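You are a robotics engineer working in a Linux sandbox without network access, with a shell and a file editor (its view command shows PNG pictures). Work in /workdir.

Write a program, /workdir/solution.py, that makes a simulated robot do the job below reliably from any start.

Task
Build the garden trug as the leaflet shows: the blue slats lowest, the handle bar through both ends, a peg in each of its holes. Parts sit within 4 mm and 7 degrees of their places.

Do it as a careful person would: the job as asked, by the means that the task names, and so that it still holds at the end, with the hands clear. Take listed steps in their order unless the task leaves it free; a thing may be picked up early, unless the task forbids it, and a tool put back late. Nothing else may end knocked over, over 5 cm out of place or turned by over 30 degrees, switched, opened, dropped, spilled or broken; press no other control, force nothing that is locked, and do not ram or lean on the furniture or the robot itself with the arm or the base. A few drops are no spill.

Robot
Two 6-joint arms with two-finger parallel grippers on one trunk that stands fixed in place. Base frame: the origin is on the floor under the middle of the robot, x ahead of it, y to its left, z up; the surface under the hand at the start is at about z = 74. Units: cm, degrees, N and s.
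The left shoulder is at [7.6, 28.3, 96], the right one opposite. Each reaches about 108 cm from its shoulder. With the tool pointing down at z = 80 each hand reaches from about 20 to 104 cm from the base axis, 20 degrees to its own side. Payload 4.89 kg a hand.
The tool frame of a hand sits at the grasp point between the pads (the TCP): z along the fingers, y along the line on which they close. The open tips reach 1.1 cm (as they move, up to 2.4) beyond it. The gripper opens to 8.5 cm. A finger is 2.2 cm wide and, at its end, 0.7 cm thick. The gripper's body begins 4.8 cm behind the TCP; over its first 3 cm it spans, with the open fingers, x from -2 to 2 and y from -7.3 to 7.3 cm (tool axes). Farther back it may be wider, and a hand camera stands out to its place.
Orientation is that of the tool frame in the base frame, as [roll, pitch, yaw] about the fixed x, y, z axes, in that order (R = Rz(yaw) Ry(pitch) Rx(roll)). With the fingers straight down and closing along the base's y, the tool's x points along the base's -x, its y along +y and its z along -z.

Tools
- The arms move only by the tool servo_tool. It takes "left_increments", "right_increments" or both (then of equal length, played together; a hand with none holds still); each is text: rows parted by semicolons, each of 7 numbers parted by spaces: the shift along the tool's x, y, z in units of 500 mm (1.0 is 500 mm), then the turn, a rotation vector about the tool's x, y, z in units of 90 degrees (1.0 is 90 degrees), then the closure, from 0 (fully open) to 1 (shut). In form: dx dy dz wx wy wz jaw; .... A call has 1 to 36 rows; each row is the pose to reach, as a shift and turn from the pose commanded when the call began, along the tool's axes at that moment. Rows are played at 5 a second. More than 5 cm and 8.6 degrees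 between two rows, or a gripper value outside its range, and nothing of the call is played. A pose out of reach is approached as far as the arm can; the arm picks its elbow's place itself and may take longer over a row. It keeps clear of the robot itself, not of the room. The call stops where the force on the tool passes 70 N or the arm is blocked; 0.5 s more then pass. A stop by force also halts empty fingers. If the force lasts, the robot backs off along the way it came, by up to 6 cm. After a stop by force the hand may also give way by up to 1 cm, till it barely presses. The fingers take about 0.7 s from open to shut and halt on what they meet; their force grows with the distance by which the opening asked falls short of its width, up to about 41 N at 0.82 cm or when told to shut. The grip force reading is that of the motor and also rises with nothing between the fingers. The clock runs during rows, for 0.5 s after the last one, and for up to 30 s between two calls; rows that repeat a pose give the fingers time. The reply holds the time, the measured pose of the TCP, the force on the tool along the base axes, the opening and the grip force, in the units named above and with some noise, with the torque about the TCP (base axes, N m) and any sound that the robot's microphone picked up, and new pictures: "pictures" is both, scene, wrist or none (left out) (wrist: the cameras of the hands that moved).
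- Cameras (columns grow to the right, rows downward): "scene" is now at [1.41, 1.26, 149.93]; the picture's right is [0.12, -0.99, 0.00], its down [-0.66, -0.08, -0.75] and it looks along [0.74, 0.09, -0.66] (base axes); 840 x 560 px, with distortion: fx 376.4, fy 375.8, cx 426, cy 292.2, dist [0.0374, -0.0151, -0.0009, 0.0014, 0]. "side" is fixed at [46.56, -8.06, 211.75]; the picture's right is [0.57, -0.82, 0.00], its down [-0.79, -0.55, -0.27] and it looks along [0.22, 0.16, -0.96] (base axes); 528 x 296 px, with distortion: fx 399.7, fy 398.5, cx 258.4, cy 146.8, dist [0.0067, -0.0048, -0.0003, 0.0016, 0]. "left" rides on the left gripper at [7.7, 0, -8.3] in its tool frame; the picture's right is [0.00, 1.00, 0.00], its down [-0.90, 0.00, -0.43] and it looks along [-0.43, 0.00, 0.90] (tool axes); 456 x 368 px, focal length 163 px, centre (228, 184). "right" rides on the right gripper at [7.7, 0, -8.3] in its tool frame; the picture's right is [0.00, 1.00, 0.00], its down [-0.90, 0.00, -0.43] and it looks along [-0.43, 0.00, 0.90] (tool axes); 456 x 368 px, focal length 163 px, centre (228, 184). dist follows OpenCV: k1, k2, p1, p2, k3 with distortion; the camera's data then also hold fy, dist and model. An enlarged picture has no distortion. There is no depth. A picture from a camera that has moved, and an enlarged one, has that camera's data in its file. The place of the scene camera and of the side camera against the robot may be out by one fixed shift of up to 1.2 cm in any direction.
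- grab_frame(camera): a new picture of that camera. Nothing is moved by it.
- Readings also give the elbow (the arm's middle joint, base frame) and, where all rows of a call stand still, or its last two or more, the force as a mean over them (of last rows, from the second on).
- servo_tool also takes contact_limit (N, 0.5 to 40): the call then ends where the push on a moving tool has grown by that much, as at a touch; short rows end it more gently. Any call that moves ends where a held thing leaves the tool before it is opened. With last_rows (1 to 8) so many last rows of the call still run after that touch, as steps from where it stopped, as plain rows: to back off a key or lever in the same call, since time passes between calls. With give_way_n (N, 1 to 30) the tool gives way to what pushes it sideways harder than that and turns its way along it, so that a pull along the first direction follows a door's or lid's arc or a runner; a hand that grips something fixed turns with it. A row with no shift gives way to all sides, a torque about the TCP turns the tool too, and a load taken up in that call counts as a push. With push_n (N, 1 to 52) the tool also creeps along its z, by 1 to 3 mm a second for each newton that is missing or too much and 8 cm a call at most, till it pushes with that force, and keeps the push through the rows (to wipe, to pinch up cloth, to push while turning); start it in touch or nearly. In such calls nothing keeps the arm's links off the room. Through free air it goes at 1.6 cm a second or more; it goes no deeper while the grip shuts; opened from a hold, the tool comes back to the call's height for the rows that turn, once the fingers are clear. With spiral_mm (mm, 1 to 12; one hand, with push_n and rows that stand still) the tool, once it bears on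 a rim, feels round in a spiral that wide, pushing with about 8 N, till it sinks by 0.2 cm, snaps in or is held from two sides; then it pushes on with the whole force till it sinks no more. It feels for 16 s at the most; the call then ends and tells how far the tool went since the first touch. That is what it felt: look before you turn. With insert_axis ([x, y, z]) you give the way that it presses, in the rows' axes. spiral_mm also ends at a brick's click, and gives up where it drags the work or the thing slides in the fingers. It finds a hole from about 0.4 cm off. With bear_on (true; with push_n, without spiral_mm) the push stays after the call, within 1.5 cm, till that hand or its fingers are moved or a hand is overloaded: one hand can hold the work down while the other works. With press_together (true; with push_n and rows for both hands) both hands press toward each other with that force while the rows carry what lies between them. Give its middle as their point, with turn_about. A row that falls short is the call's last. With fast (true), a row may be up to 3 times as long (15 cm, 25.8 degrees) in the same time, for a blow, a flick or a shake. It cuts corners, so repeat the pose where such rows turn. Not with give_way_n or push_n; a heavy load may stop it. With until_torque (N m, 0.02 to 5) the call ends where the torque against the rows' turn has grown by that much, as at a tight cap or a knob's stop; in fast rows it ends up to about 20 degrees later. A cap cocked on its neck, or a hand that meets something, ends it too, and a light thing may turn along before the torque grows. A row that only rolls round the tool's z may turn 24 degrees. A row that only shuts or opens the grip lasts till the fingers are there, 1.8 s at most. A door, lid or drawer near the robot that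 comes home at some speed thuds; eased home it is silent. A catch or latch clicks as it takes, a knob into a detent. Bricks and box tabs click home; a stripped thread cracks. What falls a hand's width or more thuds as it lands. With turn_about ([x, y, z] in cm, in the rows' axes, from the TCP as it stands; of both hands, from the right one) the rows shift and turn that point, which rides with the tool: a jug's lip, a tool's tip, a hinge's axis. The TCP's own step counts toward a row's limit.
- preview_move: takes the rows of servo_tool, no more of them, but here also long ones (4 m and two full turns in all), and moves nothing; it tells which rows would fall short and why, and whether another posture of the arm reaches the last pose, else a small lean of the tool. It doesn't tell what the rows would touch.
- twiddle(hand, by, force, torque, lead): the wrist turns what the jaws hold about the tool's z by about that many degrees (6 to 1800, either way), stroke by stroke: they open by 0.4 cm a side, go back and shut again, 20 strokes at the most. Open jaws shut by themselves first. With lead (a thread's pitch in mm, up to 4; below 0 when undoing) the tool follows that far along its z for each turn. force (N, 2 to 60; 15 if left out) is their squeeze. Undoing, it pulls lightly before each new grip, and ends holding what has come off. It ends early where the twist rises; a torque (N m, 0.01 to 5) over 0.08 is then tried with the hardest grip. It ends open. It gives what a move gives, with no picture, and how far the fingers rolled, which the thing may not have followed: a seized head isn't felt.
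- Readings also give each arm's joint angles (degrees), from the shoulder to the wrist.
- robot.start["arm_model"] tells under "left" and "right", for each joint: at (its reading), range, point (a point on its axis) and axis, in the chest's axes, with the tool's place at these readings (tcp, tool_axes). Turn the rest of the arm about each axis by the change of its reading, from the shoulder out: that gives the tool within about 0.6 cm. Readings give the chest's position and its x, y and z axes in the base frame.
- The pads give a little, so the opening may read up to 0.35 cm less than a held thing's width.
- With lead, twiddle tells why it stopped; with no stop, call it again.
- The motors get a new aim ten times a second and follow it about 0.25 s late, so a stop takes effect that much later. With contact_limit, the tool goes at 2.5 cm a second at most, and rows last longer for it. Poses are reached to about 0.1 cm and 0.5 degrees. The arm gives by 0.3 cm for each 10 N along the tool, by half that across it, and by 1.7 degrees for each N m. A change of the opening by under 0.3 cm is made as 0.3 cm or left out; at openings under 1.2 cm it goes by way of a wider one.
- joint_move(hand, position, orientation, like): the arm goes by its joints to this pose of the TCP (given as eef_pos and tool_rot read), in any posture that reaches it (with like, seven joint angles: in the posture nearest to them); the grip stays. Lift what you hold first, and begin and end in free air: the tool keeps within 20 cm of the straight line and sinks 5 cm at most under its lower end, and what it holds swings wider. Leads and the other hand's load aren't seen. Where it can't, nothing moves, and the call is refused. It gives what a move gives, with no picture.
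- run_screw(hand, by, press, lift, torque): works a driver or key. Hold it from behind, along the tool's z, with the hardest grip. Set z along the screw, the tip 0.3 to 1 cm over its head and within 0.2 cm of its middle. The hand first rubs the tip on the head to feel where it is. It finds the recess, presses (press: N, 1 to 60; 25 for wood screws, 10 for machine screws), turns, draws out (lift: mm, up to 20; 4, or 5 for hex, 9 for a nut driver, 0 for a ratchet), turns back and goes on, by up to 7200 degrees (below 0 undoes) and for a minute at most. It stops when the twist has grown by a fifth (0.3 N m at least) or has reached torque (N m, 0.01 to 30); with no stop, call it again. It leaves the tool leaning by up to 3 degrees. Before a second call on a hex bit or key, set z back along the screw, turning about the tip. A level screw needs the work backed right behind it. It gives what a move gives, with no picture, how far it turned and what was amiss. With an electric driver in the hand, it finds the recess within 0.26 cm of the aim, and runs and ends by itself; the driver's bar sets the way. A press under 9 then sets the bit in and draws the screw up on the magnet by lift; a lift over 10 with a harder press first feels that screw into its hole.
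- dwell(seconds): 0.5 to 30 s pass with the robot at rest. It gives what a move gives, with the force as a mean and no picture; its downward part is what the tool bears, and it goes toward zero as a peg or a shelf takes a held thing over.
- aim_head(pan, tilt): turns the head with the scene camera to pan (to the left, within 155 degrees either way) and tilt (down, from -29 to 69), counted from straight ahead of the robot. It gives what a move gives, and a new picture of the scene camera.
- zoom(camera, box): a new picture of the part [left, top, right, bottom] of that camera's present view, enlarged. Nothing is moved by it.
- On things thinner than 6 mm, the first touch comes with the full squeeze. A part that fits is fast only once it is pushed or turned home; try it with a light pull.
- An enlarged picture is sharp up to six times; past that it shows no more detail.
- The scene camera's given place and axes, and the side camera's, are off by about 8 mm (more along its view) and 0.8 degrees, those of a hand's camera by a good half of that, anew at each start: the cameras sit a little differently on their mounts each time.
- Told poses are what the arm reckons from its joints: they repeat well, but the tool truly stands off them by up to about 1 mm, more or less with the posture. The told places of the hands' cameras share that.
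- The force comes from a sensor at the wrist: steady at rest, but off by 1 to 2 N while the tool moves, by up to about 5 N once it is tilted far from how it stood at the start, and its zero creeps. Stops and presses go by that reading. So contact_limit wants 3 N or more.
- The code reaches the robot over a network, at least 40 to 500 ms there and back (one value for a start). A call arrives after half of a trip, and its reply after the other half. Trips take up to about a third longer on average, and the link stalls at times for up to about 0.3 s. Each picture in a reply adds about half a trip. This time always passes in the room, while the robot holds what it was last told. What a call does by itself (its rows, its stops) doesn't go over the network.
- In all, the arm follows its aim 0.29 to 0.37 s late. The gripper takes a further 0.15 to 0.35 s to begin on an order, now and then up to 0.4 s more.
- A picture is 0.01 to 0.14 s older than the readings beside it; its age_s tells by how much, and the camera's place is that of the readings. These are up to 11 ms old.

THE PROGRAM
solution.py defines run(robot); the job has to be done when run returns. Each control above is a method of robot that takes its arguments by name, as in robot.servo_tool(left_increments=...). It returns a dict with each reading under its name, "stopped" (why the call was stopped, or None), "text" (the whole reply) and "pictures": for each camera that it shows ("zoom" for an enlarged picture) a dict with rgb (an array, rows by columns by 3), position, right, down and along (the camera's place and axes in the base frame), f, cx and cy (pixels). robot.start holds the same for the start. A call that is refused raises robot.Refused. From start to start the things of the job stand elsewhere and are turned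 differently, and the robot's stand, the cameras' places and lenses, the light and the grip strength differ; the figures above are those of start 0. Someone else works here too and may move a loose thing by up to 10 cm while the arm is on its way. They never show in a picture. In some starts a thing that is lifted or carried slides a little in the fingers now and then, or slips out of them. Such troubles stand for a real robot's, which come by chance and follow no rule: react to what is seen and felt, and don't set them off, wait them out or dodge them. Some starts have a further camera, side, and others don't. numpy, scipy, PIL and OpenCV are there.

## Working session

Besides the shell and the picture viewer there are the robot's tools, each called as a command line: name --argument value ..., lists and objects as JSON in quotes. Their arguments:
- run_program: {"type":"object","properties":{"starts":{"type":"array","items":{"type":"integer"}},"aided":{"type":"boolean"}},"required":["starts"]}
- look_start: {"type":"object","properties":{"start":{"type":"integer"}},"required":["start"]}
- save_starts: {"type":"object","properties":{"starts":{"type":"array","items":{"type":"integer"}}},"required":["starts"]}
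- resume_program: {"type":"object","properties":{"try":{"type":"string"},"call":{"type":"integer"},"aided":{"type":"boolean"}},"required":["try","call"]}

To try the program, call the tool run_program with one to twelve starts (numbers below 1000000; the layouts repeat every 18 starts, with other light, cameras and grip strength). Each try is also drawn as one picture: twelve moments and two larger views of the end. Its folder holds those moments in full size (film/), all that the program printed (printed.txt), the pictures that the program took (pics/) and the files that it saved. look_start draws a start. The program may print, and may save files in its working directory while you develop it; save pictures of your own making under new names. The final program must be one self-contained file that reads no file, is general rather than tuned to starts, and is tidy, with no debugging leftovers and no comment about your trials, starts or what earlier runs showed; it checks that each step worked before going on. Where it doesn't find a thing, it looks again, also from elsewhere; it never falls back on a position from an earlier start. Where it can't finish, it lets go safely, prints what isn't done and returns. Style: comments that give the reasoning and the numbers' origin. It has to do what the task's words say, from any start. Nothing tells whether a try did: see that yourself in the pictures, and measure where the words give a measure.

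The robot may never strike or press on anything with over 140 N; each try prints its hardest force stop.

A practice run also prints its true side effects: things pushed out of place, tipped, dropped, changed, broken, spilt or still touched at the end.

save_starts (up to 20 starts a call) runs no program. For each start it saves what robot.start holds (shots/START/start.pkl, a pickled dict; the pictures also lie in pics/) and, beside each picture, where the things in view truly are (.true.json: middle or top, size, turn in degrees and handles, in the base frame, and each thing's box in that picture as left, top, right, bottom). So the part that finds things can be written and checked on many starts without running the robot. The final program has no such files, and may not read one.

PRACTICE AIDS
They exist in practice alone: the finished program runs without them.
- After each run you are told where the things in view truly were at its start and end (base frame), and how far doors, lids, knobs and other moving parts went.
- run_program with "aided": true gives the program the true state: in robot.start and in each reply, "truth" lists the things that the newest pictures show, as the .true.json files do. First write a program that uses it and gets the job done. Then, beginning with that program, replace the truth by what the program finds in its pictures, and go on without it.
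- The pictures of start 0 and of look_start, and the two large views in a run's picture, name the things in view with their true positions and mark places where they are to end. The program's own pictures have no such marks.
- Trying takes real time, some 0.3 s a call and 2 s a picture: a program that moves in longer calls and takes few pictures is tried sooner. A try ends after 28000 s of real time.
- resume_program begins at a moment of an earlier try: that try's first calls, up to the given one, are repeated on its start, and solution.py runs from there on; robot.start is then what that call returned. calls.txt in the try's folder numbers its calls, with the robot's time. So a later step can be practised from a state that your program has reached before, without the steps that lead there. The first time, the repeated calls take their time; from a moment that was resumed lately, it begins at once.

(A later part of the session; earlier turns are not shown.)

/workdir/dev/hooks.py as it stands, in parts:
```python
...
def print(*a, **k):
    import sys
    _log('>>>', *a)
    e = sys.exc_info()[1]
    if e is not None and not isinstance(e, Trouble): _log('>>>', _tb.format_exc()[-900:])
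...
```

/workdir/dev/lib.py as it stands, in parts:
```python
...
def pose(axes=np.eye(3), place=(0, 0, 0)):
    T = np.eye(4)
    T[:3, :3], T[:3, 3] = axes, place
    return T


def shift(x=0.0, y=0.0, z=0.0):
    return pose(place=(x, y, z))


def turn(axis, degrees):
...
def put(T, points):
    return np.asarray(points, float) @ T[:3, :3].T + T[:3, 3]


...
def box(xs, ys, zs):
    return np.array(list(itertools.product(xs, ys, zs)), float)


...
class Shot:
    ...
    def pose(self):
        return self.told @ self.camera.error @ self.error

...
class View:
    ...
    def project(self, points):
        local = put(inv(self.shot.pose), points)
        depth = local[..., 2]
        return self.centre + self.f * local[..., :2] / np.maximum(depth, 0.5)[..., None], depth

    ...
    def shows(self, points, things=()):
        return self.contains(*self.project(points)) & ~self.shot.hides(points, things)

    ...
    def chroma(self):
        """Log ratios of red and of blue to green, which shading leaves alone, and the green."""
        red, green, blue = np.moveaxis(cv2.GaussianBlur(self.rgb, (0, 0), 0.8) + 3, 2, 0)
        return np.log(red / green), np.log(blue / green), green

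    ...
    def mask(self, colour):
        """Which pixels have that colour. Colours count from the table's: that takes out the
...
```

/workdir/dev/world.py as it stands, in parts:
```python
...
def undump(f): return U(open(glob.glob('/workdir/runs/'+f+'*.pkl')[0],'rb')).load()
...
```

View /workdir/tmp/a.jpg

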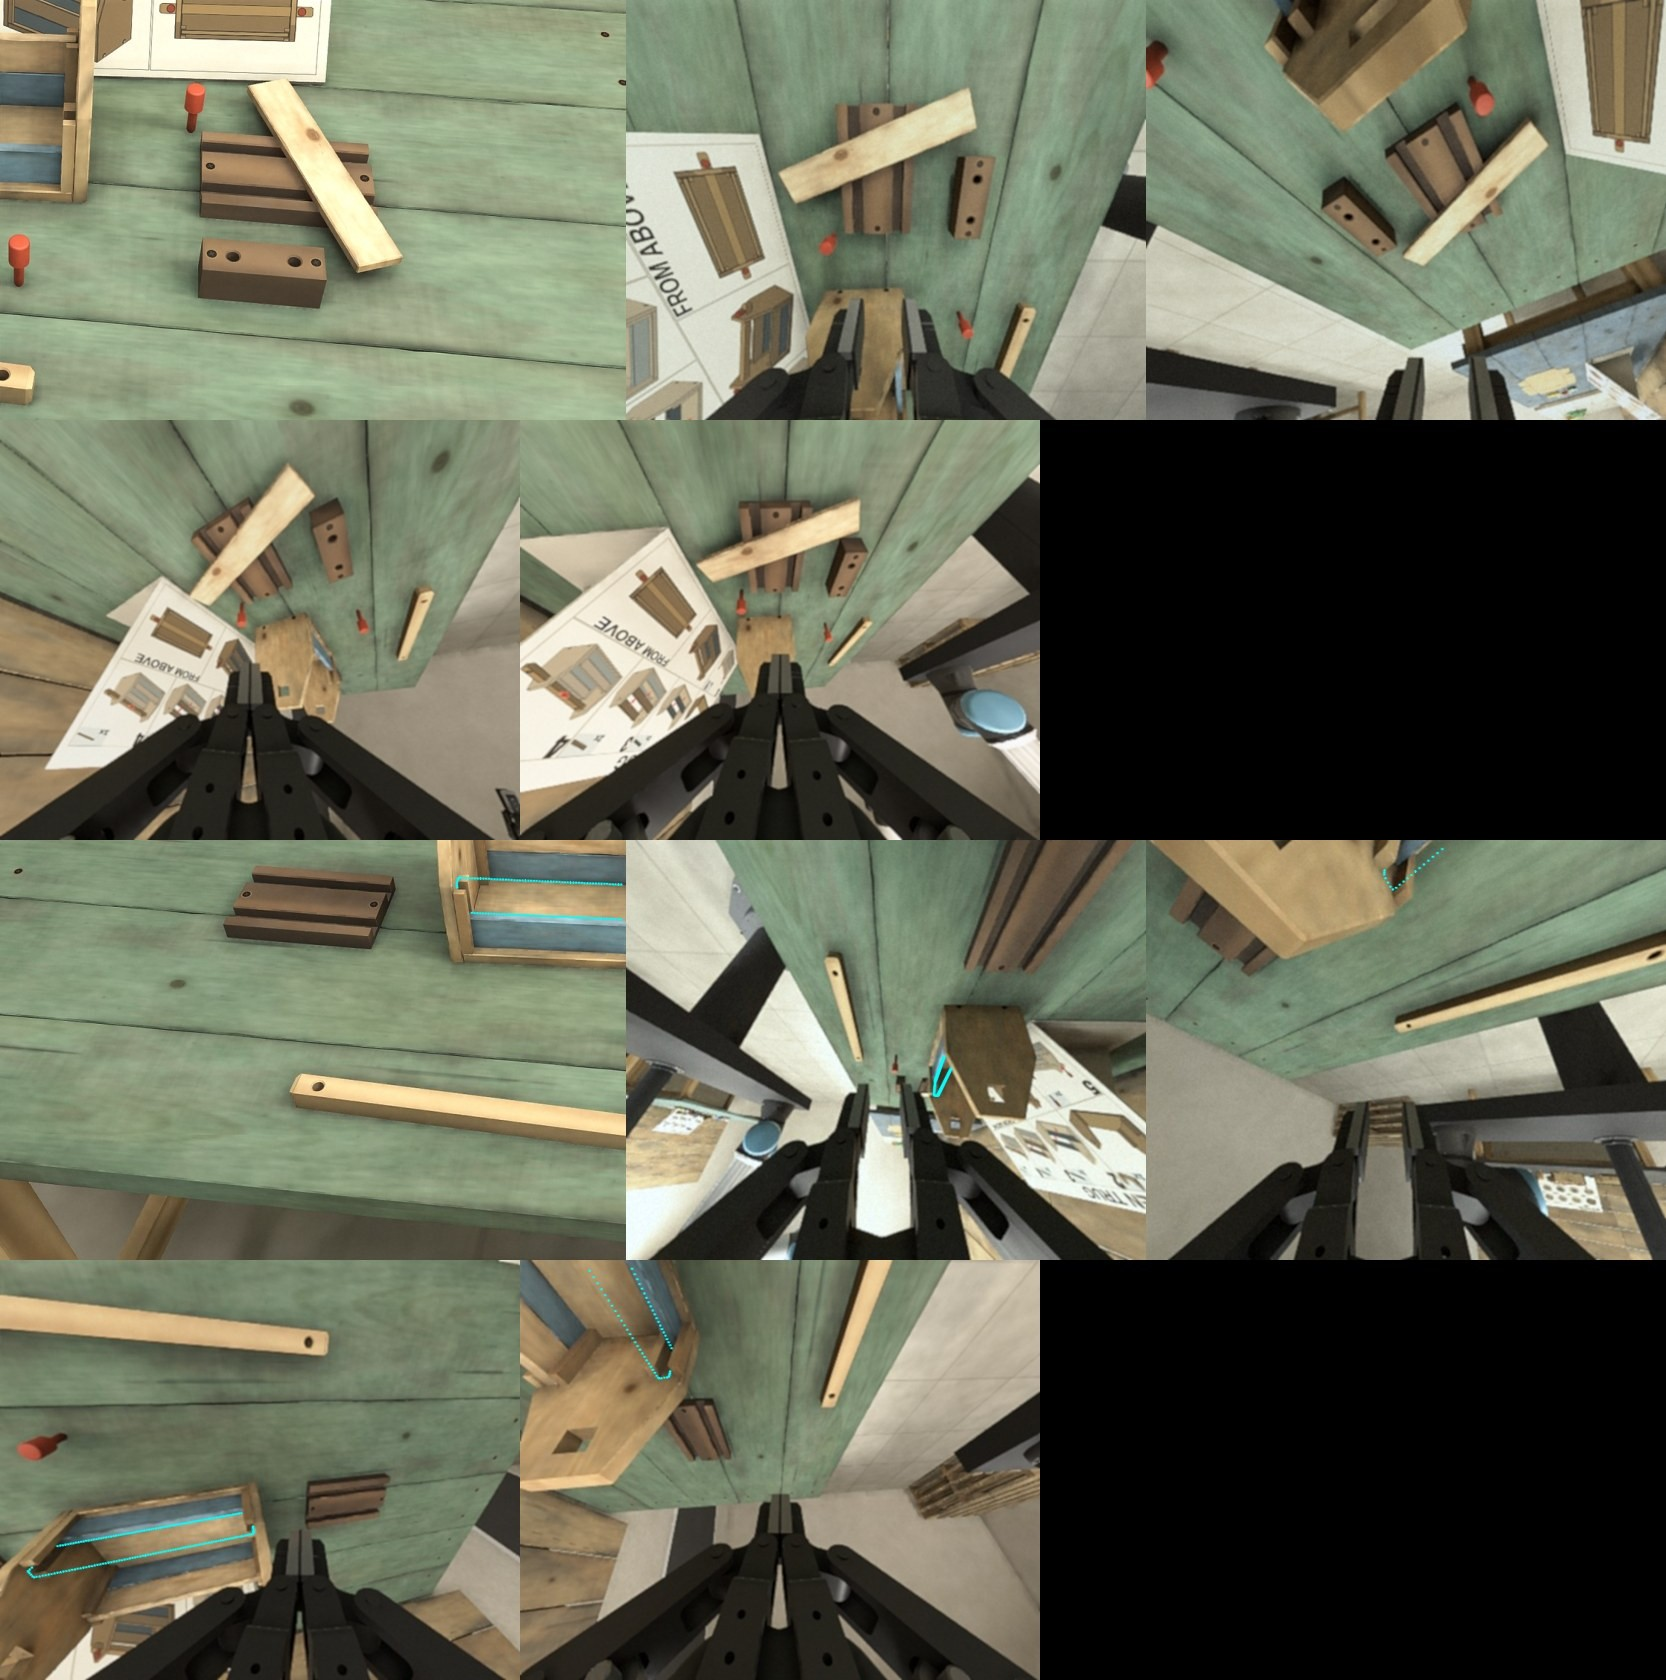

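```bash
cd /workdir && grep -h -B40 "RECOGNISE" runs/017*/log.txt | grep -E "cand|RECOG" | awk '/cand/{if($0~/cand (0\.[6-9]|1\.)/) s=s" "$(NF>0?0:0); match($0,/cand [0-9.]+/); v=substr($0,RSTART+5,RLENGTH-5)+0; if(v>b)b=v} /RECOG/{printf "%s %s %.2f; ", $(4), $(5), b; b=0; s=""}'; echo; cat > dev/t_col.py <<'EOF'
from world import *
cases=[('019_start1/d0471_rec',shift(71.7,-0.2,74.45)@turn('z',-118)@turn('x',90)),('019_start5/d0202_rec',shift(77.3,-15.1,76.25)@turn('z',-159)@turn('x',90)),('019_start1/d0098_rec',None)]
for f,T in cases:
    d=undump(f);views,part=d['views'],d['part']
    if T is None: T=shift(60.92,14.35,75.84)@pose(Rotation.from_euler('xyz',[112.5,5.4,-109.8],degrees=True).as_matrix())
    P=put(T,box(np.linspace(-9,9,5),(0,),(0,)))
    for v in views:
        px=v.project(P)[0].round().astype(int);r,b,g=v.chroma();t=v.shot.camera.tint
        ok=v.shows(P)
        print(f[4:16],v.shot.camera.name[0],t.round(2)[:2].tolist(),' '.join(f"{v.picture['rgb'][y,x].tolist()} {r[y,x]-t[0]:.2f},{b[y,x]-t[1]:.2f}:{int(v.mask(part.shape.colour)[y,x])}" for (x,y) in px[ok][::2]))
EOF
cd dev; python3 t_col.py
```

```text
RECOGNISE blue 0.93; blue slat 0.98; plain slat 0.97; plain slat 0.97; bar [72.52 0.95; peg [72.87 0.96; peg [72.2 0.95; RECOGNISE blue 0.97; blue slat 0.93; plain slat 0.96; plain slat 0.88; bar [90.99 0.95; peg [92.67 0.98; peg [89.3 0.87; RECOGNISE blue 0.98; blue slat 0.91; blue slat 0.95; plain slat 0.95; plain slat 0.98; bar [81.75 0.96; peg [85. 0.92; peg [69.03 0.84; peg [78.43 0.92; Traceback (most recent call last):
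  File "/workdir/dev/t_col.py", line 4, in <module>
    d=undump(f);views,part=d['views'],d['part']
  File "/workdir/dev/world.py", line 30, in undump
    def undump(f): return U(open(glob.glob('/workdir/runs/'+f+'*.pkl')[0],'rb')).load()
                                 ~~~~~~~~~~~~~~~~~~~~~~~~~~~~~~~~~~~~~^^^
IndexError: list index out of range
```

```bash
cd /workdir; ls; ls src dev runs; wc -l src/*; cat dev/build.sh
```

```text
dev
pics
runs
shots
solution.py
src
start0
tmp
dev:
build.sh
cal0.py
cal1.py
collect1.py
colstat.py
common.py
debug.py
e1.py
e10.py
e11.py
e12.py
e13.py
e14.py
e15.py
e16.py
e2.py
e3.py
e4.py
e5.py
e6.py
e7.py
e8.py
e9.py
ed.py
explore1.py
force_drop.py
force_push.py
force_rand.py
force_seat.py
geo_fit.py
geo_fit2.py
hooks.py
lg.sh
lib.py
look_hand.py
only_bar.py
replay.py
servo_test.py
show.sh
stack.py
t_a.py
t_b.py
t_body.py
t_c.py
t_col.py
t_dbg.py
t_det.py
t_h.py
t_hand.py
t_i.py
t_lost.py
t_m.py
t_mask.py
t_plan.py
t_r4.py
t_risk.py
t_route.py
t_routes.py
t_show.py
t_x.py
t_y.py
world.py

runs:
002_start0
003_start0
004_start1
004_start10
004_start13
004_start15
004_start2
004_start9
005_start0
006_start0
007_start0
008_start2
008_start4
008_start5
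008_start6
009_start0
009_start2
009_start4
009_start5
009_start6
009_start7
010_start18
010_start20
010_start4
010_start5
011_start1
011_start14
011_start4
011_start5
011_start7
011_start9
012_start1
012_start10
012_start11
012_start12
012_start13
012_start14
012_start15
012_start3
012_start4
012_start8
013_start22
013_start25
014_start0
015_start20
015_start24
015_start27
015_start34
015_start35
015_start37
015_start41
015_start45
015_start46
015_start50
016_start52
016_start55
016_start56
016_start58
016_start61
016_start63
016_start64
016_start68
016_start71
016_start75
016_start83
016_start84
017_start56
017_start63
017_start75
018_start0
018_start11
018_start13
018_start7
019_start0
019_start1
019_start2
019_start3
019_start4
019_start5
019_start6
019_start7
019_start8
019_start9

src:
a_geometry.py
b_body.py
c_vision.py
d_arms.py
e_room.py
f_sight.py
g_plan.py
h_job.py
   337 src/a_geometry.py
   155 src/b_body.py
   446 src/c_vision.py
   149 src/d_arms.py
   213 src/e_room.py
   333 src/f_sight.py
   367 src/g_plan.py
   343 src/h_job.py
  2343 total
#!/bin/bash
# usage: build.sh [extra files]  -> lib.py (library only) and solution.py
cd /workdir; cat src/[a-z]_*.py > dev/lib.py; cat dev/lib.py "$@" > solution.py
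```

```bash
cd /workdir; cat src/a_geometry.py src/c_vision.py
```

```text
"""Build the garden trug: blue slats, plain slats, handle bar, pegs, in the leaflet's order.

The fits are tight (under 1 mm of play) and the frame is loose and light, so it slides away
before the wrist sensor feels much. The work is therefore guided by sight: wire models of the
parts are fitted to the edges in enlarged pictures. The same fit first calibrates the cameras,
with the frame as the gauge, and later measures each held part against its place, just before
it goes in. Force only guards the last centimetres.

Units are cm, degrees and N. A pose is a 4 x 4 matrix in the base frame.
"""
import functools
import itertools

import cv2
import numpy as np
from scipy.ndimage import gaussian_filter1d, label
from scipy.sparse.csgraph import dijkstra
from scipy.spatial import ConvexHull
from scipy.spatial.transform import Rotation

HANDS = ("left", "right")
UP = np.array([0.0, 0.0, 1.0])


class Trouble(Exception):
    """A step did not work out; the message says what was seen or felt."""

    def __init__(self, message, weight=1):
        super().__init__(message)
        self.weight = weight


# --------------------------------------------------------------------------------------------
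# Poses
# --------------------------------------------------------------------------------------------

def pose(axes=np.eye(3), place=(0, 0, 0)):
    T = np.eye(4)
    T[:3, :3], T[:3, 3] = axes, place
    return T


def shift(x=0.0, y=0.0, z=0.0):
    return pose(place=(x, y, z))


def turn(axis, degrees):
    i, j = {"x": (1, 2), "y": (2, 0), "z": (0, 1)}[axis]
    T = np.eye(4)
    T[i, i] = T[j, j] = np.cos(np.radians(degrees))
    T[j, i] = np.sin(np.radians(degrees))
    T[i, j] = -T[j, i]
    return T


def inv(T):
    return pose(T[:3, :3].T, -T[:3, :3].T @ T[:3, 3])


def rigid(T):
    """The pose rid of the rounding errors that long chains of products blow up."""
    return pose(Rotation.from_matrix(T[:3, :3]).as_matrix(), T[:3, 3])


def put(T, points):
    return np.asarray(points, float) @ T[:3, :3].T + T[:3, 3]


def twist(six):
    """The pose of a shift and a rotation vector (degrees)."""
    return pose(Rotation.from_rotvec(six[3:], degrees=True).as_matrix(), six[:3])


def between(A, B):
    """The shift and rotation vector, along A's axes, that lead from A to B."""
    D = inv(A) @ B
    return np.r_[D[:3, 3], Rotation.from_matrix(D[:3, :3]).as_rotvec(degrees=True)]


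def apart(A, B):
    """Distance and angle between two poses."""
    six = between(A, B)
    return norm(six[:3]), norm(six[3:])


def norm(vectors):
    return np.linalg.norm(vectors, axis=-1)


def unit(vectors):
    return vectors / np.maximum(norm(vectors), 1e-9)[..., None]


def dot(a, b):
    return (a * b).sum(-1)


def heading(T):
    return np.degrees(np.arctan2(T[1, 0], T[0, 0]))


def raised(T, height):
    return shift(z=height) @ T


def swing(start, end):
    """The shortest turn that takes one direction to another."""
    axis = np.cross(start, end)
    return twist(np.r_[0, 0, 0, unit(axis) * np.degrees(np.arctan2(norm(axis), start @ end))])


def spanned(x, y):
    """The attitude with this x axis, and its y axis as near to that y as can be."""
    z = unit(np.cross(x, y))
    return pose(np.c_[unit(x), np.cross(z, unit(x)), z])


# --------------------------------------------------------------------------------------------
# Shapes
# --------------------------------------------------------------------------------------------

def box(xs, ys, zs):
    return np.array(list(itertools.product(xs, ys, zs)), float)


def ring(radius, z, x=0.0, count=16):
    angles = np.arange(count) * 2 * np.pi / count
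    return np.c_[x + radius * np.cos(angles), radius * np.sin(angles), np.full(count, z)]


class Shape:
    """A union of convex pieces, each given by its corners, less holes, each given by two rims.

    Points strewn along its edges serve to match it with pictures and to test for collisions.
    `turns` leave the shape as it is; `grain` is the pitch of the grid on which it is sought.
    """

    def __init__(self, pieces, colour=None, holes=(), step=0.4, turns=(), grain=0.8):
        self.pieces, self.colour, self.grain = pieces, colour, grain
        self.turns = [np.eye(4), *turns]
        self.corners = np.vstack(pieces)
        self.middle = (self.corners.min(0) + self.corners.max(0)) / 2
        self.half = self.corners.max(0) - self.middle
        self.radius, self.lengthwise = norm(self.corners - self.middle).max(), self.half.argmax()
        planes, edges = [], []
        for corners in pieces:
            hull = ConvexHull(corners)
            planes.append(np.unique(hull.equations.round(5), axis=0))
            for k, m in itertools.product(range(len(hull.simplices)), range(3)):
                other = hull.neighbors[k, m]
                faces = hull.equations[[k, other], :3]
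                if other > k and faces[0] @ faces[1] < 0.9995:
                    edges.append((*corners[np.delete(hull.simplices[k], m)], *faces, 0))
        for rim, far_rim in (rims[::order] for rims in holes for order in (1, -1)):
            face = unit(rim[0] - far_rim[0])
            edges += [(a, b, face, face, 1) for a, b in zip(rim, np.roll(rim, 1, 0))]
        self.holes = [ConvexHull(np.vstack(rims)).equations for rims in holes]
        self.planes = np.vstack(planes)
        self.firsts = np.cumsum([0] + [len(p) for p in planes[:-1]])
        rows = []
        for a, b, face_a, face_b, is_rim in edges:
            count = max(int(norm(b - a) / step + 0.6), is_rim)
            rows += [(*(a + (b - a) * (k + 0.5) / count), *unit(b - a), *face_a, *face_b, is_rim)
                     for k in range(count)]
        rows = np.array(rows)
        # Where two pieces meet, a face lies against the neighbour and its edges do not show.
        for face, other in ((slice(6, 9), slice(9, 12)), (slice(9, 12), slice(6, 9))):
            n, m = rows[:, face], rows[:, other]
            probe = rows[:, :3] + 0.05 * n - 0.1 * (m - n * dot(m, n)[:, None])
            rows = rows[self.distance(probe) > 0]
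        self.points, self.along, self.face_a, self.face_b = np.split(rows[:, :12], 4, axis=1)
        self.is_rim = rows[:, 12] > 0
        # For collisions, one point in each 6 mm cube is enough.
        probes = np.vstack([self.corners, self.points])
        self.probes = probes[np.unique(np.floor(probes / 0.6), axis=0, return_index=True)[1]]

    def distance(self, points):
        """Signed distance of the points from the surface; a little short near edges."""
        heights = points @ self.planes[:, :3].T + self.planes[:, 3]
        distance = np.maximum.reduceat(heights, self.firsts, axis=1).min(1)
        for hole in self.holes if (distance < 0).any() else ():
            distance = np.maximum(distance, -(points @ hole[:, :3].T + hole[:, 3]).max(1))
        return distance

    def hides(self, points, eye):
        """Whether the line from each point to the eye passes through a piece."""
        near = points @ self.planes[:, :3].T + self.planes[:, 3]
        far = self.planes[:, :3] @ eye + self.planes[:, 3]
        cut = near / np.where(near == far, 1e-9, near - far)
        enter = np.where(near > 0, np.where(far > 0, 2.0, cut), 0.0)
        leave = np.where((near <= 0) & (far > 0), cut, 1.0)
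        return (np.maximum.reduceat(enter, self.firsts, axis=1)
                < np.minimum.reduceat(leave, self.firsts, axis=1)).any(1)

    def edges_seen(self, eye, inner=True):
        """Indices of the edge points that show from the eye: those of the silhouette and, with
        inner, also the outlines within it, the rims and the square creases."""
        sight = unit(eye - self.points)
        a, b = dot(sight, self.face_a), dot(sight, self.face_b)
        shown = a * b < 0
        if inner:
            sharp = self.is_rim | (dot(self.face_a, self.face_b) < 0.3)
            shown |= sharp & (np.minimum(a, b) > 0.15)
        index = np.flatnonzero(shown)
        lifted = self.points[index] + 0.02 * (self.face_a[index] + self.face_b[index])
        if not inner:
            # Nothing of the shape may lie behind the edge either.
            lifted = 2 * (self.points[index] + 0.1 * self.outward(index, eye)) - eye
        return index[~self.hides(lifted, eye)]

    def outward(self, index, eye):
        """The direction away from the shape at these edge points, square to the line of sight."""
        out = unit(np.cross(self.along[index], eye - self.points[index]))
        return out * np.sign(dot(out, self.face_a[index] + self.face_b[index]))[:, None]

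    def flanks(self, eye, count=90):
        """Pairs of points just inside and just outside the silhouette, as seen from the eye,
        with weights by which the short ends of a long shape count for more."""
        index = self.edges_seen(eye, inner=False)
        index = index[::max(1, len(index) // count)]
        points, out = self.points[index], self.outward(index, eye)
        # Colours blur over about 3 mm.
        inner, outer = points - max(0.35, 0.45 * self.grain) * out, points + self.grain * out
        keep = self.hides(2 * inner - eye, eye) & ~self.hides(2 * outer - eye, eye)
        alike = (np.maximum(out[keep] @ out[keep].T, 0) ** 8).sum(1)
        return inner[keep], outer[keep], alike ** -0.5


# The parts' sizes, as measured in close pictures of the hand cameras (to about 0.3 mm).
# Frame: x along its length, y across, z up from its underside.
WALL_IN, WALL_OUT, WALL_TOP = 10.8, 12.0, 18.0
FLOOR, RAIL_TOP, GROOVE_Y = 1.2, 8.8, 4.7
WINDOW_Z, WINDOW_HALF = 15.0, 1.07
# Slat, bar and peg have their origin in the middle; x is the length of slat and bar.
SLAT_HALF = (10.7, 0.45, 1.9)
BAR_HALF, BAR_SIDE, BORE_X = 15.2, 1.0, 12.95
PEG_HALF, PEG_NECK, HEAD_RADIUS, SHANK_RADIUS = 2.5, 0.3, 0.8, 0.39
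RACK_FLOOR, RACK_TOP = 0.6, 1.8
HALF_TURNS = [turn(axis, 180) for axis in "xyz"]


def frame_shape():
    pieces, windows = [box((-WALL_IN, WALL_IN), (-5.96, 5.96), (0, FLOOR))], []
    square = WINDOW_HALF * np.array([(0, -1, -1), (0, 1, -1), (0, 1, 1), (0, -1, 1)])
    for end in (-1, 1):
        # An end wall is 12 wide up to z = 9.6 and tapers to 5.2; its edges have a 1.5 mm bevel.
        layers = ((WALL_IN, 0.15), (WALL_IN + 0.15, 0), (WALL_OUT - 0.15, 0), (WALL_OUT, 0.15))
        pieces.append(np.array([(end * x, side * y, z) for x, cut in layers for side in (-1, 1)
                                for y, z in ((5.97 - cut, cut), (5.97 - cut, 9.6 - 0.2 * cut),
                                             (2.6 - 0.65 * cut, WALL_TOP - cut))]))
        # Two rails, 1 deep and chamfered at the top, make each groove.
        for side, (back, face) in itertools.product((-1, 1), ((3.4, 4.17), (5.98, 5.23))):
            section = ((back, FLOOR), (face, FLOOR), (face, RAIL_TOP - 0.2),
                       (face + 0.16 * np.sign(back - face), RAIL_TOP), (back, RAIL_TOP))
            pieces.append(np.array([(end * x, side * y, z) for x in (9.8, WALL_IN)
                                    for y, z in section]))
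        windows.append([square + (end * x, 0, WINDOW_Z) for x in (WALL_IN, WALL_OUT)])
    return Shape(pieces, "wood", windows, turns=[turn("z", 180)], grain=1.2)


def slat_shape(colour):
    # The saw marks make the faces look 0.2 mm thinner than they grip; the bevel is 0.8 mm.
    half = np.array(SLAT_HALF) - (0, 0.02, 0)
    slabs = [box(*[(-h, h) for h in half - 0.08 * (1 - axis)]) for axis in np.eye(3)]
    return Shape([np.vstack(slabs)], colour, step=0.25, turns=HALF_TURNS)


def bar_shape():
    # Both tips taper by 2.8 mm over the last 4 mm. The bores' edge lies 1.2 mm down a countersink.
    body = box((0.4 - BAR_HALF, BAR_HALF - 0.4), (-BAR_SIDE, BAR_SIDE), (-BAR_SIDE, BAR_SIDE))
    tips = box((-BAR_HALF, BAR_HALF), (-0.72, 0.72), (-0.72, 0.72))
    bores = [[ring(0.46, side * (BAR_SIDE - 0.01), end * BORE_X, 12) for side in (-1, 1)]
             for end in (-1, 1)]
    return Shape([np.vstack([body, tips])], "wood", bores, step=0.3, turns=HALF_TURNS)


def peg_shape():
    head = np.vstack([ring(0.68, PEG_HALF), ring(HEAD_RADIUS, PEG_HALF - 0.12),
                      ring(HEAD_RADIUS, PEG_NECK + 0.05), ring(0.75, PEG_NECK)])
    shank = np.vstack([ring(SHANK_RADIUS, PEG_NECK), ring(SHANK_RADIUS, 0.25 - PEG_HALF),
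                       ring(0.27, -PEG_HALF)])
    return Shape([head, shank], "red", step=0.15, grain=0.4)


FRAME, BAR, PEG = frame_shape(), bar_shape(), peg_shape()
BLUE_SLAT, PLAIN_SLAT = slat_shape("blue"), slat_shape("wood")
# Things that are only to be kept clear of: a slat's share of its rack, the block with two peg
# holes, and the leaflet, a 42 x 29.7 sheet that leans back by 27 degrees on a stand (its x runs
# along its lower edge, its y to the back).
RACK = Shape([box((-7, 7), (-0.5, 0.5), (0, RACK_FLOOR)), box((-7, 7), (0.5, 1.7), (0, RACK_TOP)),
              box((-7, 7), (-1.7, -0.5), (0, RACK_TOP))], "wood", step=1.0)
BLOCK = Shape([box((-4.6, 4.6), (-1.6, 1.6), (0, 3.4))], "wood", turns=[turn("z", 180)])
SHEET = Shape([put(turn("x", -27), box((-21, 21), (0, 0.2), (0.1, 29.7)))], "white", step=0.8,
              grain=2.0)
LEAFLET = Shape([np.vstack([SHEET.corners, box((-21, 21), (19.3,), (0,))])], "white", step=2.0)


class Thing:
    """Something in the room, with the pose at which it is believed to be."""

    def __init__(self, name, shape, where):
        self.name, self.shape, self.pose = name, shape, where

    @property
    def middle(self):
        return put(self.pose, self.shape.middle)

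    @property
    def corners(self):
        return put(self.pose, self.shape.corners)

    def distance(self, points):
        return self.shape.distance(put(inv(self.pose), points))

    def gap(self, other, most):
        """The distance to another thing, if less than most."""
        if norm(self.middle - other.middle) > self.shape.radius + other.shape.radius + most:
            return most
        for a, b in ((self, other), (other, self)):
            probes = put(inv(b.pose) @ a.pose, a.shape.probes)
            probes = probes[(abs(probes - b.shape.middle) < b.shape.half + max(most, 0)).all(1)]
            most = b.shape.distance(probes).min(initial=most)
        return most

    def hides(self, points, eye):
        # Only lines that come within the bounding sphere need the full test.
        hidden = line_distance(self.middle, points, eye) < self.shape.radius
        if hidden.any():
            local = inv(self.pose)
            hidden[hidden] = self.shape.hides(put(local, points[hidden]), put(local, eye))
        return hidden


def line_distance(points, a, b):
    """Distance of the points from the line segments a-b (either may be one or many)."""
    share = np.clip(dot(points - a, b - a) / np.maximum(dot(b - a, b - a), 1e-9), 0, 1)
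    return norm(points - a - share[..., None] * (b - a))


# --------------------------------------------------------------------------------------------
# Seeing
# --------------------------------------------------------------------------------------------
< truncated lines 343-518 >
...ws, self.known, self.table = shape, views, known, table
        self.evidence = [view.evidence(shape.colour, known, table) for view in views]
        # What is less than `above` over the table is left out: a rack may hide it.
        self.lowest = table.pose[2, 3] + above

    def scores(self, poses):
        """From -1 to 1 for each of the poses, which have to be near one another."""
        total, weight = np.zeros(len(poses)), 1e-9
        centre = poses[len(poses) // 2]
        for view, evidence in zip(self.views, self.evidence):
            *flanks, weights = self.shape.flanks(put(inv(centre), view.shot.pose[:3, 3]))
            weights = weights * (put(centre, flanks[0])[:, 2] > self.lowest)
            if not weights.any():
                continue
            weights /= weights.sum()
            inner, outer = (view.read(evidence, flank @ poses[:, :3, :3].swapaxes(1, 2)
                                      + poses[:, None, :3, 3]) for flank in flanks)
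            total += np.minimum(inner, (inner - outer) / 2) @ weights
            weight += max(view.contains(*view.project(put(centre, flanks[0]))) @ weights, 0.25)
        return total / weight

    def lack(self, T):
        """The share of the shape's outline at which nothing hides it, and yet what lies behind it
        shows: the table, or a known thing of another colour."""
        missing, shown, whole = 0.0, 0.0, 1e-9
        for view in self.views:
            inner, _, weights = self.shape.flanks(put(inv(T), view.shot.pose[:3, 3]))
            points, colour = put(T, inner), view.mask(self.shape.colour)
            behind = np.maximum(view.mask("table"), view.mask("parts") * view.cover(self.known))
            whole += weights.sum()
            # A point counts only if it would also show with the poses 2.5 mm off.
            for nudge in 0.25 * np.vstack([np.eye(3), -np.eye(3)]):
                weights = weights * view.shows(points + nudge, self.known)
            missing += weights @ (view.read(soft(behind > colour), points) > 0.7)
            shown += weights.sum()
        return missing / max(shown, whole / 10)

    def clouds(self, spot, half=24.0, pitch=0.4):
        """The clouds of points round the spot that could belong to the shape, the largest
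        first: its colour shows there from at least two places, and is missing from hardly any."""
        grid = np.mgrid[-half:half:pitch, -half:half:pitch, pitch / 2:WALL_TOP + 4:pitch]
        points = grid.reshape(3, -1).T + (*spot[:2], self.table.pose[2, 3])
        votes = np.zeros(len(points))
        for view, evidence in zip(self.views, self.evidence):
            seen = view.read(evidence, points)
            votes += (seen > 0.3) - 3.0 * (seen < -0.3)
        solid = votes >= 2
        for thing in self.known:
            # The leaflet's drawings have the colours of the parts.
            solid[solid] = thing.distance(points[solid]) > (1.0 if thing.shape is LEAFLET else 0)
        labels = label(solid.reshape(grid.shape[1:]), np.ones((3, 3, 3)))[0].ravel()
        sizes = np.bincount(labels[solid], votes[solid], 1)
        return [points[labels == k] for k in np.argsort(-sizes)[:3] if sizes[k] > 30]

    def poses_in(self, cloud):
        """(score, pose) for the shape laid along a cloud of points, the best first."""
        middle = cloud.mean(0)
        axis = np.linalg.eigh(np.cov(cloud.T))[1][:, 2]
        if self.shape is PEG:
            level = [(np.cos(angle), np.sin(angle), 0) for angle in np.arange(8) * np.pi / 4]
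            starts = [shift(*middle) @ swing(UP, np.array(head)) @ shift(z=-0.8)
                      for head in (axis, -axis, UP, (1e-3, 0, -1), *level)]
            spread = (0.4, 0.4, 0.5, 12, 12, 0)
        else:
            # If a stretch of it is hidden, either end of the cloud may be an end of the part.
            low, high = np.percentile((cloud - middle) @ axis, (1, 99))
            slides = {round(low + self.shape.half[0]), round(high - self.shape.half[0])}
            along = shift(*middle) @ spanned(axis, np.cross(UP, axis) + 1e-6)
            starts = [along @ shift(slide) @ turn("x", roll)
                      for slide in slides for roll in range(0, 180, 30)]
            spread = (1.2, 0.5, 0.5, 10, 3, 3)
        return sorted((self.climb(start, spread, start) for start in starts),
                      key=lambda entry: -entry[0])

    def climb(self, start, spread, handle=None, rounds=6, count=160):
        """The best (score, pose) near start, by shrinking clouds of trials. The spread counts
        about the handle: if none is given, about the shape's middle along the base axes."""
        if handle is None:
            handle = shift(*put(start, self.shape.middle))
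        random, spread = np.random.default_rng(0), np.array(spread, float)

        def poses(sixes):
            moves = np.tile(np.eye(4), (len(sixes), 1, 1))
            moves[:, :3, :3] = Rotation.from_rotvec(sixes[:, 3:], degrees=True).as_matrix()
            moves[:, :3, 3] = sixes[:, :3]
            return handle @ moves @ inv(handle) @ start

        best = np.zeros(6)
        for _ in range(rounds):
            trials = best + random.normal(size=(count, 6)) * spread
            trials[count // 2] = best
            elite = trials[np.argsort(-self.scores(poses(trials)))[:max(6, count // 40)]]
            options = np.array([elite.mean(0), elite[0]])
            best = options[np.argmax(self.scores(poses(options)) + (0.02, 0))]
            spread = 0.35 * spread + 0.55 * elite.std(0)
        return self.scores(poses(best[None]))[0], poses(best[None])[0]

    def sweep(self, height, headings, area=AREA, keep=4):
        """The best few (score, pose) for the shape upright, with its origin at that height over
        the table, anywhere in the area."""
        pitch = self.shape.grain
        grid = np.mgrid[area[0]:area[1]:pitch, area[2]:area[3]:pitch].reshape(2, -1).T
        grid = np.c_[grid, np.zeros(len(grid))]
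        grid = grid[self.table.distance(grid + self.table.middle * UP) < -1]
        # The middle of the shape's first piece has to show its colour somewhere.
        rest, key = raised(self.table.pose, height), self.shape.pieces[0].mean(0)
        key[2] = max(key[2], self.lowest + 0.8 - rest[2, 3])
        grid[:, 2] = put(rest, key)[2]
        seen = np.array([view.read(evidence, grid)
                         for view, evidence in zip(self.views, self.evidence)])
        seeds = grid[(seen.max(0) > 0.3) & (seen.mean(0) > -0.2)]
        for leaflet in (thing for thing in self.known if thing.shape is LEAFLET):
            seeds = seeds[~leaflet.hides(seeds, self.views[0].shot.pose[:3, 3])]
        cells, found = np.floor(seeds[:, 0] / 25) * 100 + np.floor(seeds[:, 1] / 20), []
        for cell, yaw in itertools.product(np.unique(cells), headings):
            turned = turn("z", yaw) @ rest
            poses = np.tile(turned, (np.sum(cells == cell), 1, 1))
            poses[:, :2, 3] += (seeds[cells == cell] - put(turned, key))[:, :2]
            scores = self.scores(poses)
            found.append((scores.max(), poses[scores.argmax()]))
        found.sort(key=lambda entry: -entry[0])
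        picks = []
        for _, T in found:
            if len(picks) < keep and all(differ(self.shape, T, P) > 3 * pitch for P in picks):
                picks.append(T)
        turning = np.degrees(0.6 * pitch / self.shape.radius)
        climbed = [self.climb(T, (pitch, pitch, 0, 0, 0, turning), None, 4, 80) for T in picks]
        return sorted(climbed, key=lambda entry: -entry[0])


def nearest_twin(shape, T, target):
    """Of the poses that look the same as T, the one that is turned least from the target."""
    if shape is PEG:
        across = put(inv(T), T[:3, 3] + target[:3, 0])
        return T @ turn("z", np.degrees(np.arctan2(across[1], across[0])))
    return max((T @ twin for twin in shape.turns), key=lambda P: np.sum(P[:3, :3] * target[:3, :3]))


def differ(shape, A, B):
    """How far any corner of the shape lies apart between two poses."""
    return norm(put(nearest_twin(shape, A, B), shape.corners) - put(B, shape.corners)).max()


def find_edges(view, thing, others, reach):
    """Look across each visible edge of the thing, within reach (cm), for a step in colour.

    Returns how many edge points show and, for those with a step: the point in the thing's
    frame, the step's pixel, the edge's normal in the picture and the scatter to expect.
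    """
    shape, eye = thing.shape, put(inv(thing.pose), view.shot.pose[:3, 3])
    # Inner edges lie close together and look alike: they are only of use in the fine stages.
    index = shape.edges_seen(eye, inner=reach < 0.25)
    outward = shape.face_a[index] + shape.face_b[index]
    shown = view.shows(put(thing.pose, shape.points[index] + 0.03 * outward), others)
    index, outward = index[shown], outward[shown]
    points = shape.points[index]
    pixels, depth = view.project(put(thing.pose, points))
    along = view.project(put(thing.pose, points + 0.01 * shape.along[index]))[0] - pixels
    # An edge seen end on has no direction in the picture.
    keep = norm(along) > 0.003 * view.f / depth
    index, outward, points, pixels, depth, along = (
        a[keep] for a in (index, outward, points, pixels, depth, unit(along)))
    if len(index) < 3:
        return 0, None
    normal = np.c_[-along[:, 1], along[:, 0]]
    pointing = dot(view.project(put(thing.pose, points + 0.01 * outward))[0] - pixels, normal)
    normal[pointing < 0] *= -1
    scale = view.f / depth
    radius = np.clip(reach * scale, 1.6, 40)[:, None]
    offsets = np.arange(-2 * int(radius.max()) - 8, 2 * int(radius.max()) + 9) / 2

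    def profile(image, sideways=0):
        spots = (pixels + sideways * along)[:, None] + normal[:, None] * offsets[:, None]
        return cv2.remap(image, spots.astype(np.float32), None, cv2.INTER_LINEAR,
                         borderMode=cv2.BORDER_REPLICATE)

    colours = np.mean([profile(view.rgb, sideways) for sideways in (-2, -1, 0, 1, 2)], axis=0)
    slope = 2 * norm(gaussian_filter1d(colours, 1.6, axis=1, order=1))
    peak = (slope >= np.roll(slope, 1, 1)) & (slope > np.roll(slope, -1, 1)) & (slope > 4)
    # On an outline, favour the step at which the thing's own colour ends.
    own = profile(view.mask(shape.colour))
    ending = np.roll(own, 4, 1) - np.roll(own, -4, 1)
    sight = eye - points
    outline = dot(sight, shape.face_a[index]) * dot(sight, shape.face_b[index]) < 0
    merit = (np.sqrt(slope) * peak * (abs(offsets) <= radius) * np.exp(-(offsets / radius) ** 2)
             * np.where(outline[:, None], 2.5 ** ending, 1))
    rows = np.flatnonzero(merit.max(1) > 0)
    best = merit.argmax(1)[rows]
    a, b, c = (slope[rows, best + k] for k in (-1, 0, 1))
    found = offsets[best] + 0.25 * (a - c) / np.minimum(a - 2 * b + c, -1e-6)
    # Half a pixel of noise, and 0.25 mm by which the sawn edges stray from the model.
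    return len(index), (points[rows], pixels[rows] + normal[rows] * found[:, None], normal[rows],
                        np.hypot(0.5, 0.025 * scale[rows]))


class Unknown:
    """A pose that a fit may change: an attribute of its owner, with a doubt about each of its
    six freedoms. These are taken about the handle, a frame that rides with the pose."""

    def __init__(self, owner, attribute, doubt, handle=None, expected=None):
        self.owner, self.attribute, self.doubt = owner, attribute, np.array(doubt, float)
        self.handle = np.eye(4) if handle is None else inv(self.value) @ handle
        self.expected = (self.value if expected is None else expected) @ self.handle

    @property
    def value(self):
        return getattr(self.owner, self.attribute)

    def offset(self):
        return between(self.expected, self.value @ self.handle)

    def change(self, six):
        moved = self.value @ self.handle @ twist(six) @ inv(self.handle)
        setattr(self.owner, self.attribute, rigid(moved))


def loose(thing, doubt=RESTING, handle=None):
    """The thing's pose as an unknown; without a handle, about its middle along the base axes."""
    return Unknown(thing, "pose", doubt, shift(*thing.middle) if handle is None else handle)


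def fit(views, things, unknowns, others, reaches=(0.5, 0.3, 0.18, 0.1)):
    """Change the unknowns (poses of things, errors of cameras and shots) until the things'
    edges lie on those in the views: robust Gauss-Newton steps, with a shrinking search.

    Returns for each thing the share of its visible edge points that found their edge.
    """
    slots = {id(u.owner): (u, slice(6 * k, 6 * k + 6)) for k, u in enumerate(unknowns)}
    prior = np.concatenate([u.doubt for u in unknowns]) ** -2
    for reach in reaches:
        shown, matches = {thing: 0 for thing in things}, []
        for view, thing in itertools.product(views, things):
            rest = [other for other in dict.fromkeys((*things, *others)) if other is not thing]
            count, match = find_edges(view, thing, rest, reach)
            shown[thing] += count
            if match:
                matches.append((view, thing, *match))
        for _ in range(3):
            curvature = np.diag(prior)
            gradient = prior * np.concatenate([u.offset() for u in unknowns])
            hits = {thing: 0 for thing in things}
            for view, thing, points, pixels, normal, scatter in matches:
                world, T = put(thing.pose, points), view.shot.pose
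                seen, depth = view.project(world)
                error = dot(seen - pixels, normal) / scatter
                hits[thing] += np.sum(abs(error) < 2)
                # How the error grows as a point moves, in base axes.
                pull = (np.c_[view.f * normal, -dot(seen - view.centre, normal)] @ T[:3, :3].T
                        / (depth * scatter)[:, None])
                jacobian = np.zeros((len(error), len(prior)))
                for owner, frame, sign in ((thing, thing.pose, 1), (view.shot, T, -1),
                                           (view.shot.camera, T @ inv(view.shot.error), -1)):
                    if id(owner) in slots:
                        unknown, slot = slots[id(owner)]
                        H = frame @ unknown.handle
                        local = pull @ H[:3, :3]
                        jacobian[:, slot] = sign * np.c_[
                            local, np.radians(np.cross(put(inv(H), world), local))]
                # Neighbours on an edge err together: about six count as one measurement.
                weight = 1 / (1 + (error / max(1.0, 10 * reach)) ** 2) / 6
                curvature += jacobian.T @ (jacobian * weight[:, None])
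                gradient += jacobian.T @ (weight * error)
            step = -np.linalg.solve(curvature, gradient)
            for unknown, slot in slots.values():
                unknown.change(step[slot])
    return {thing: hits[thing] / max(shown[thing], 10) for thing in things}
```

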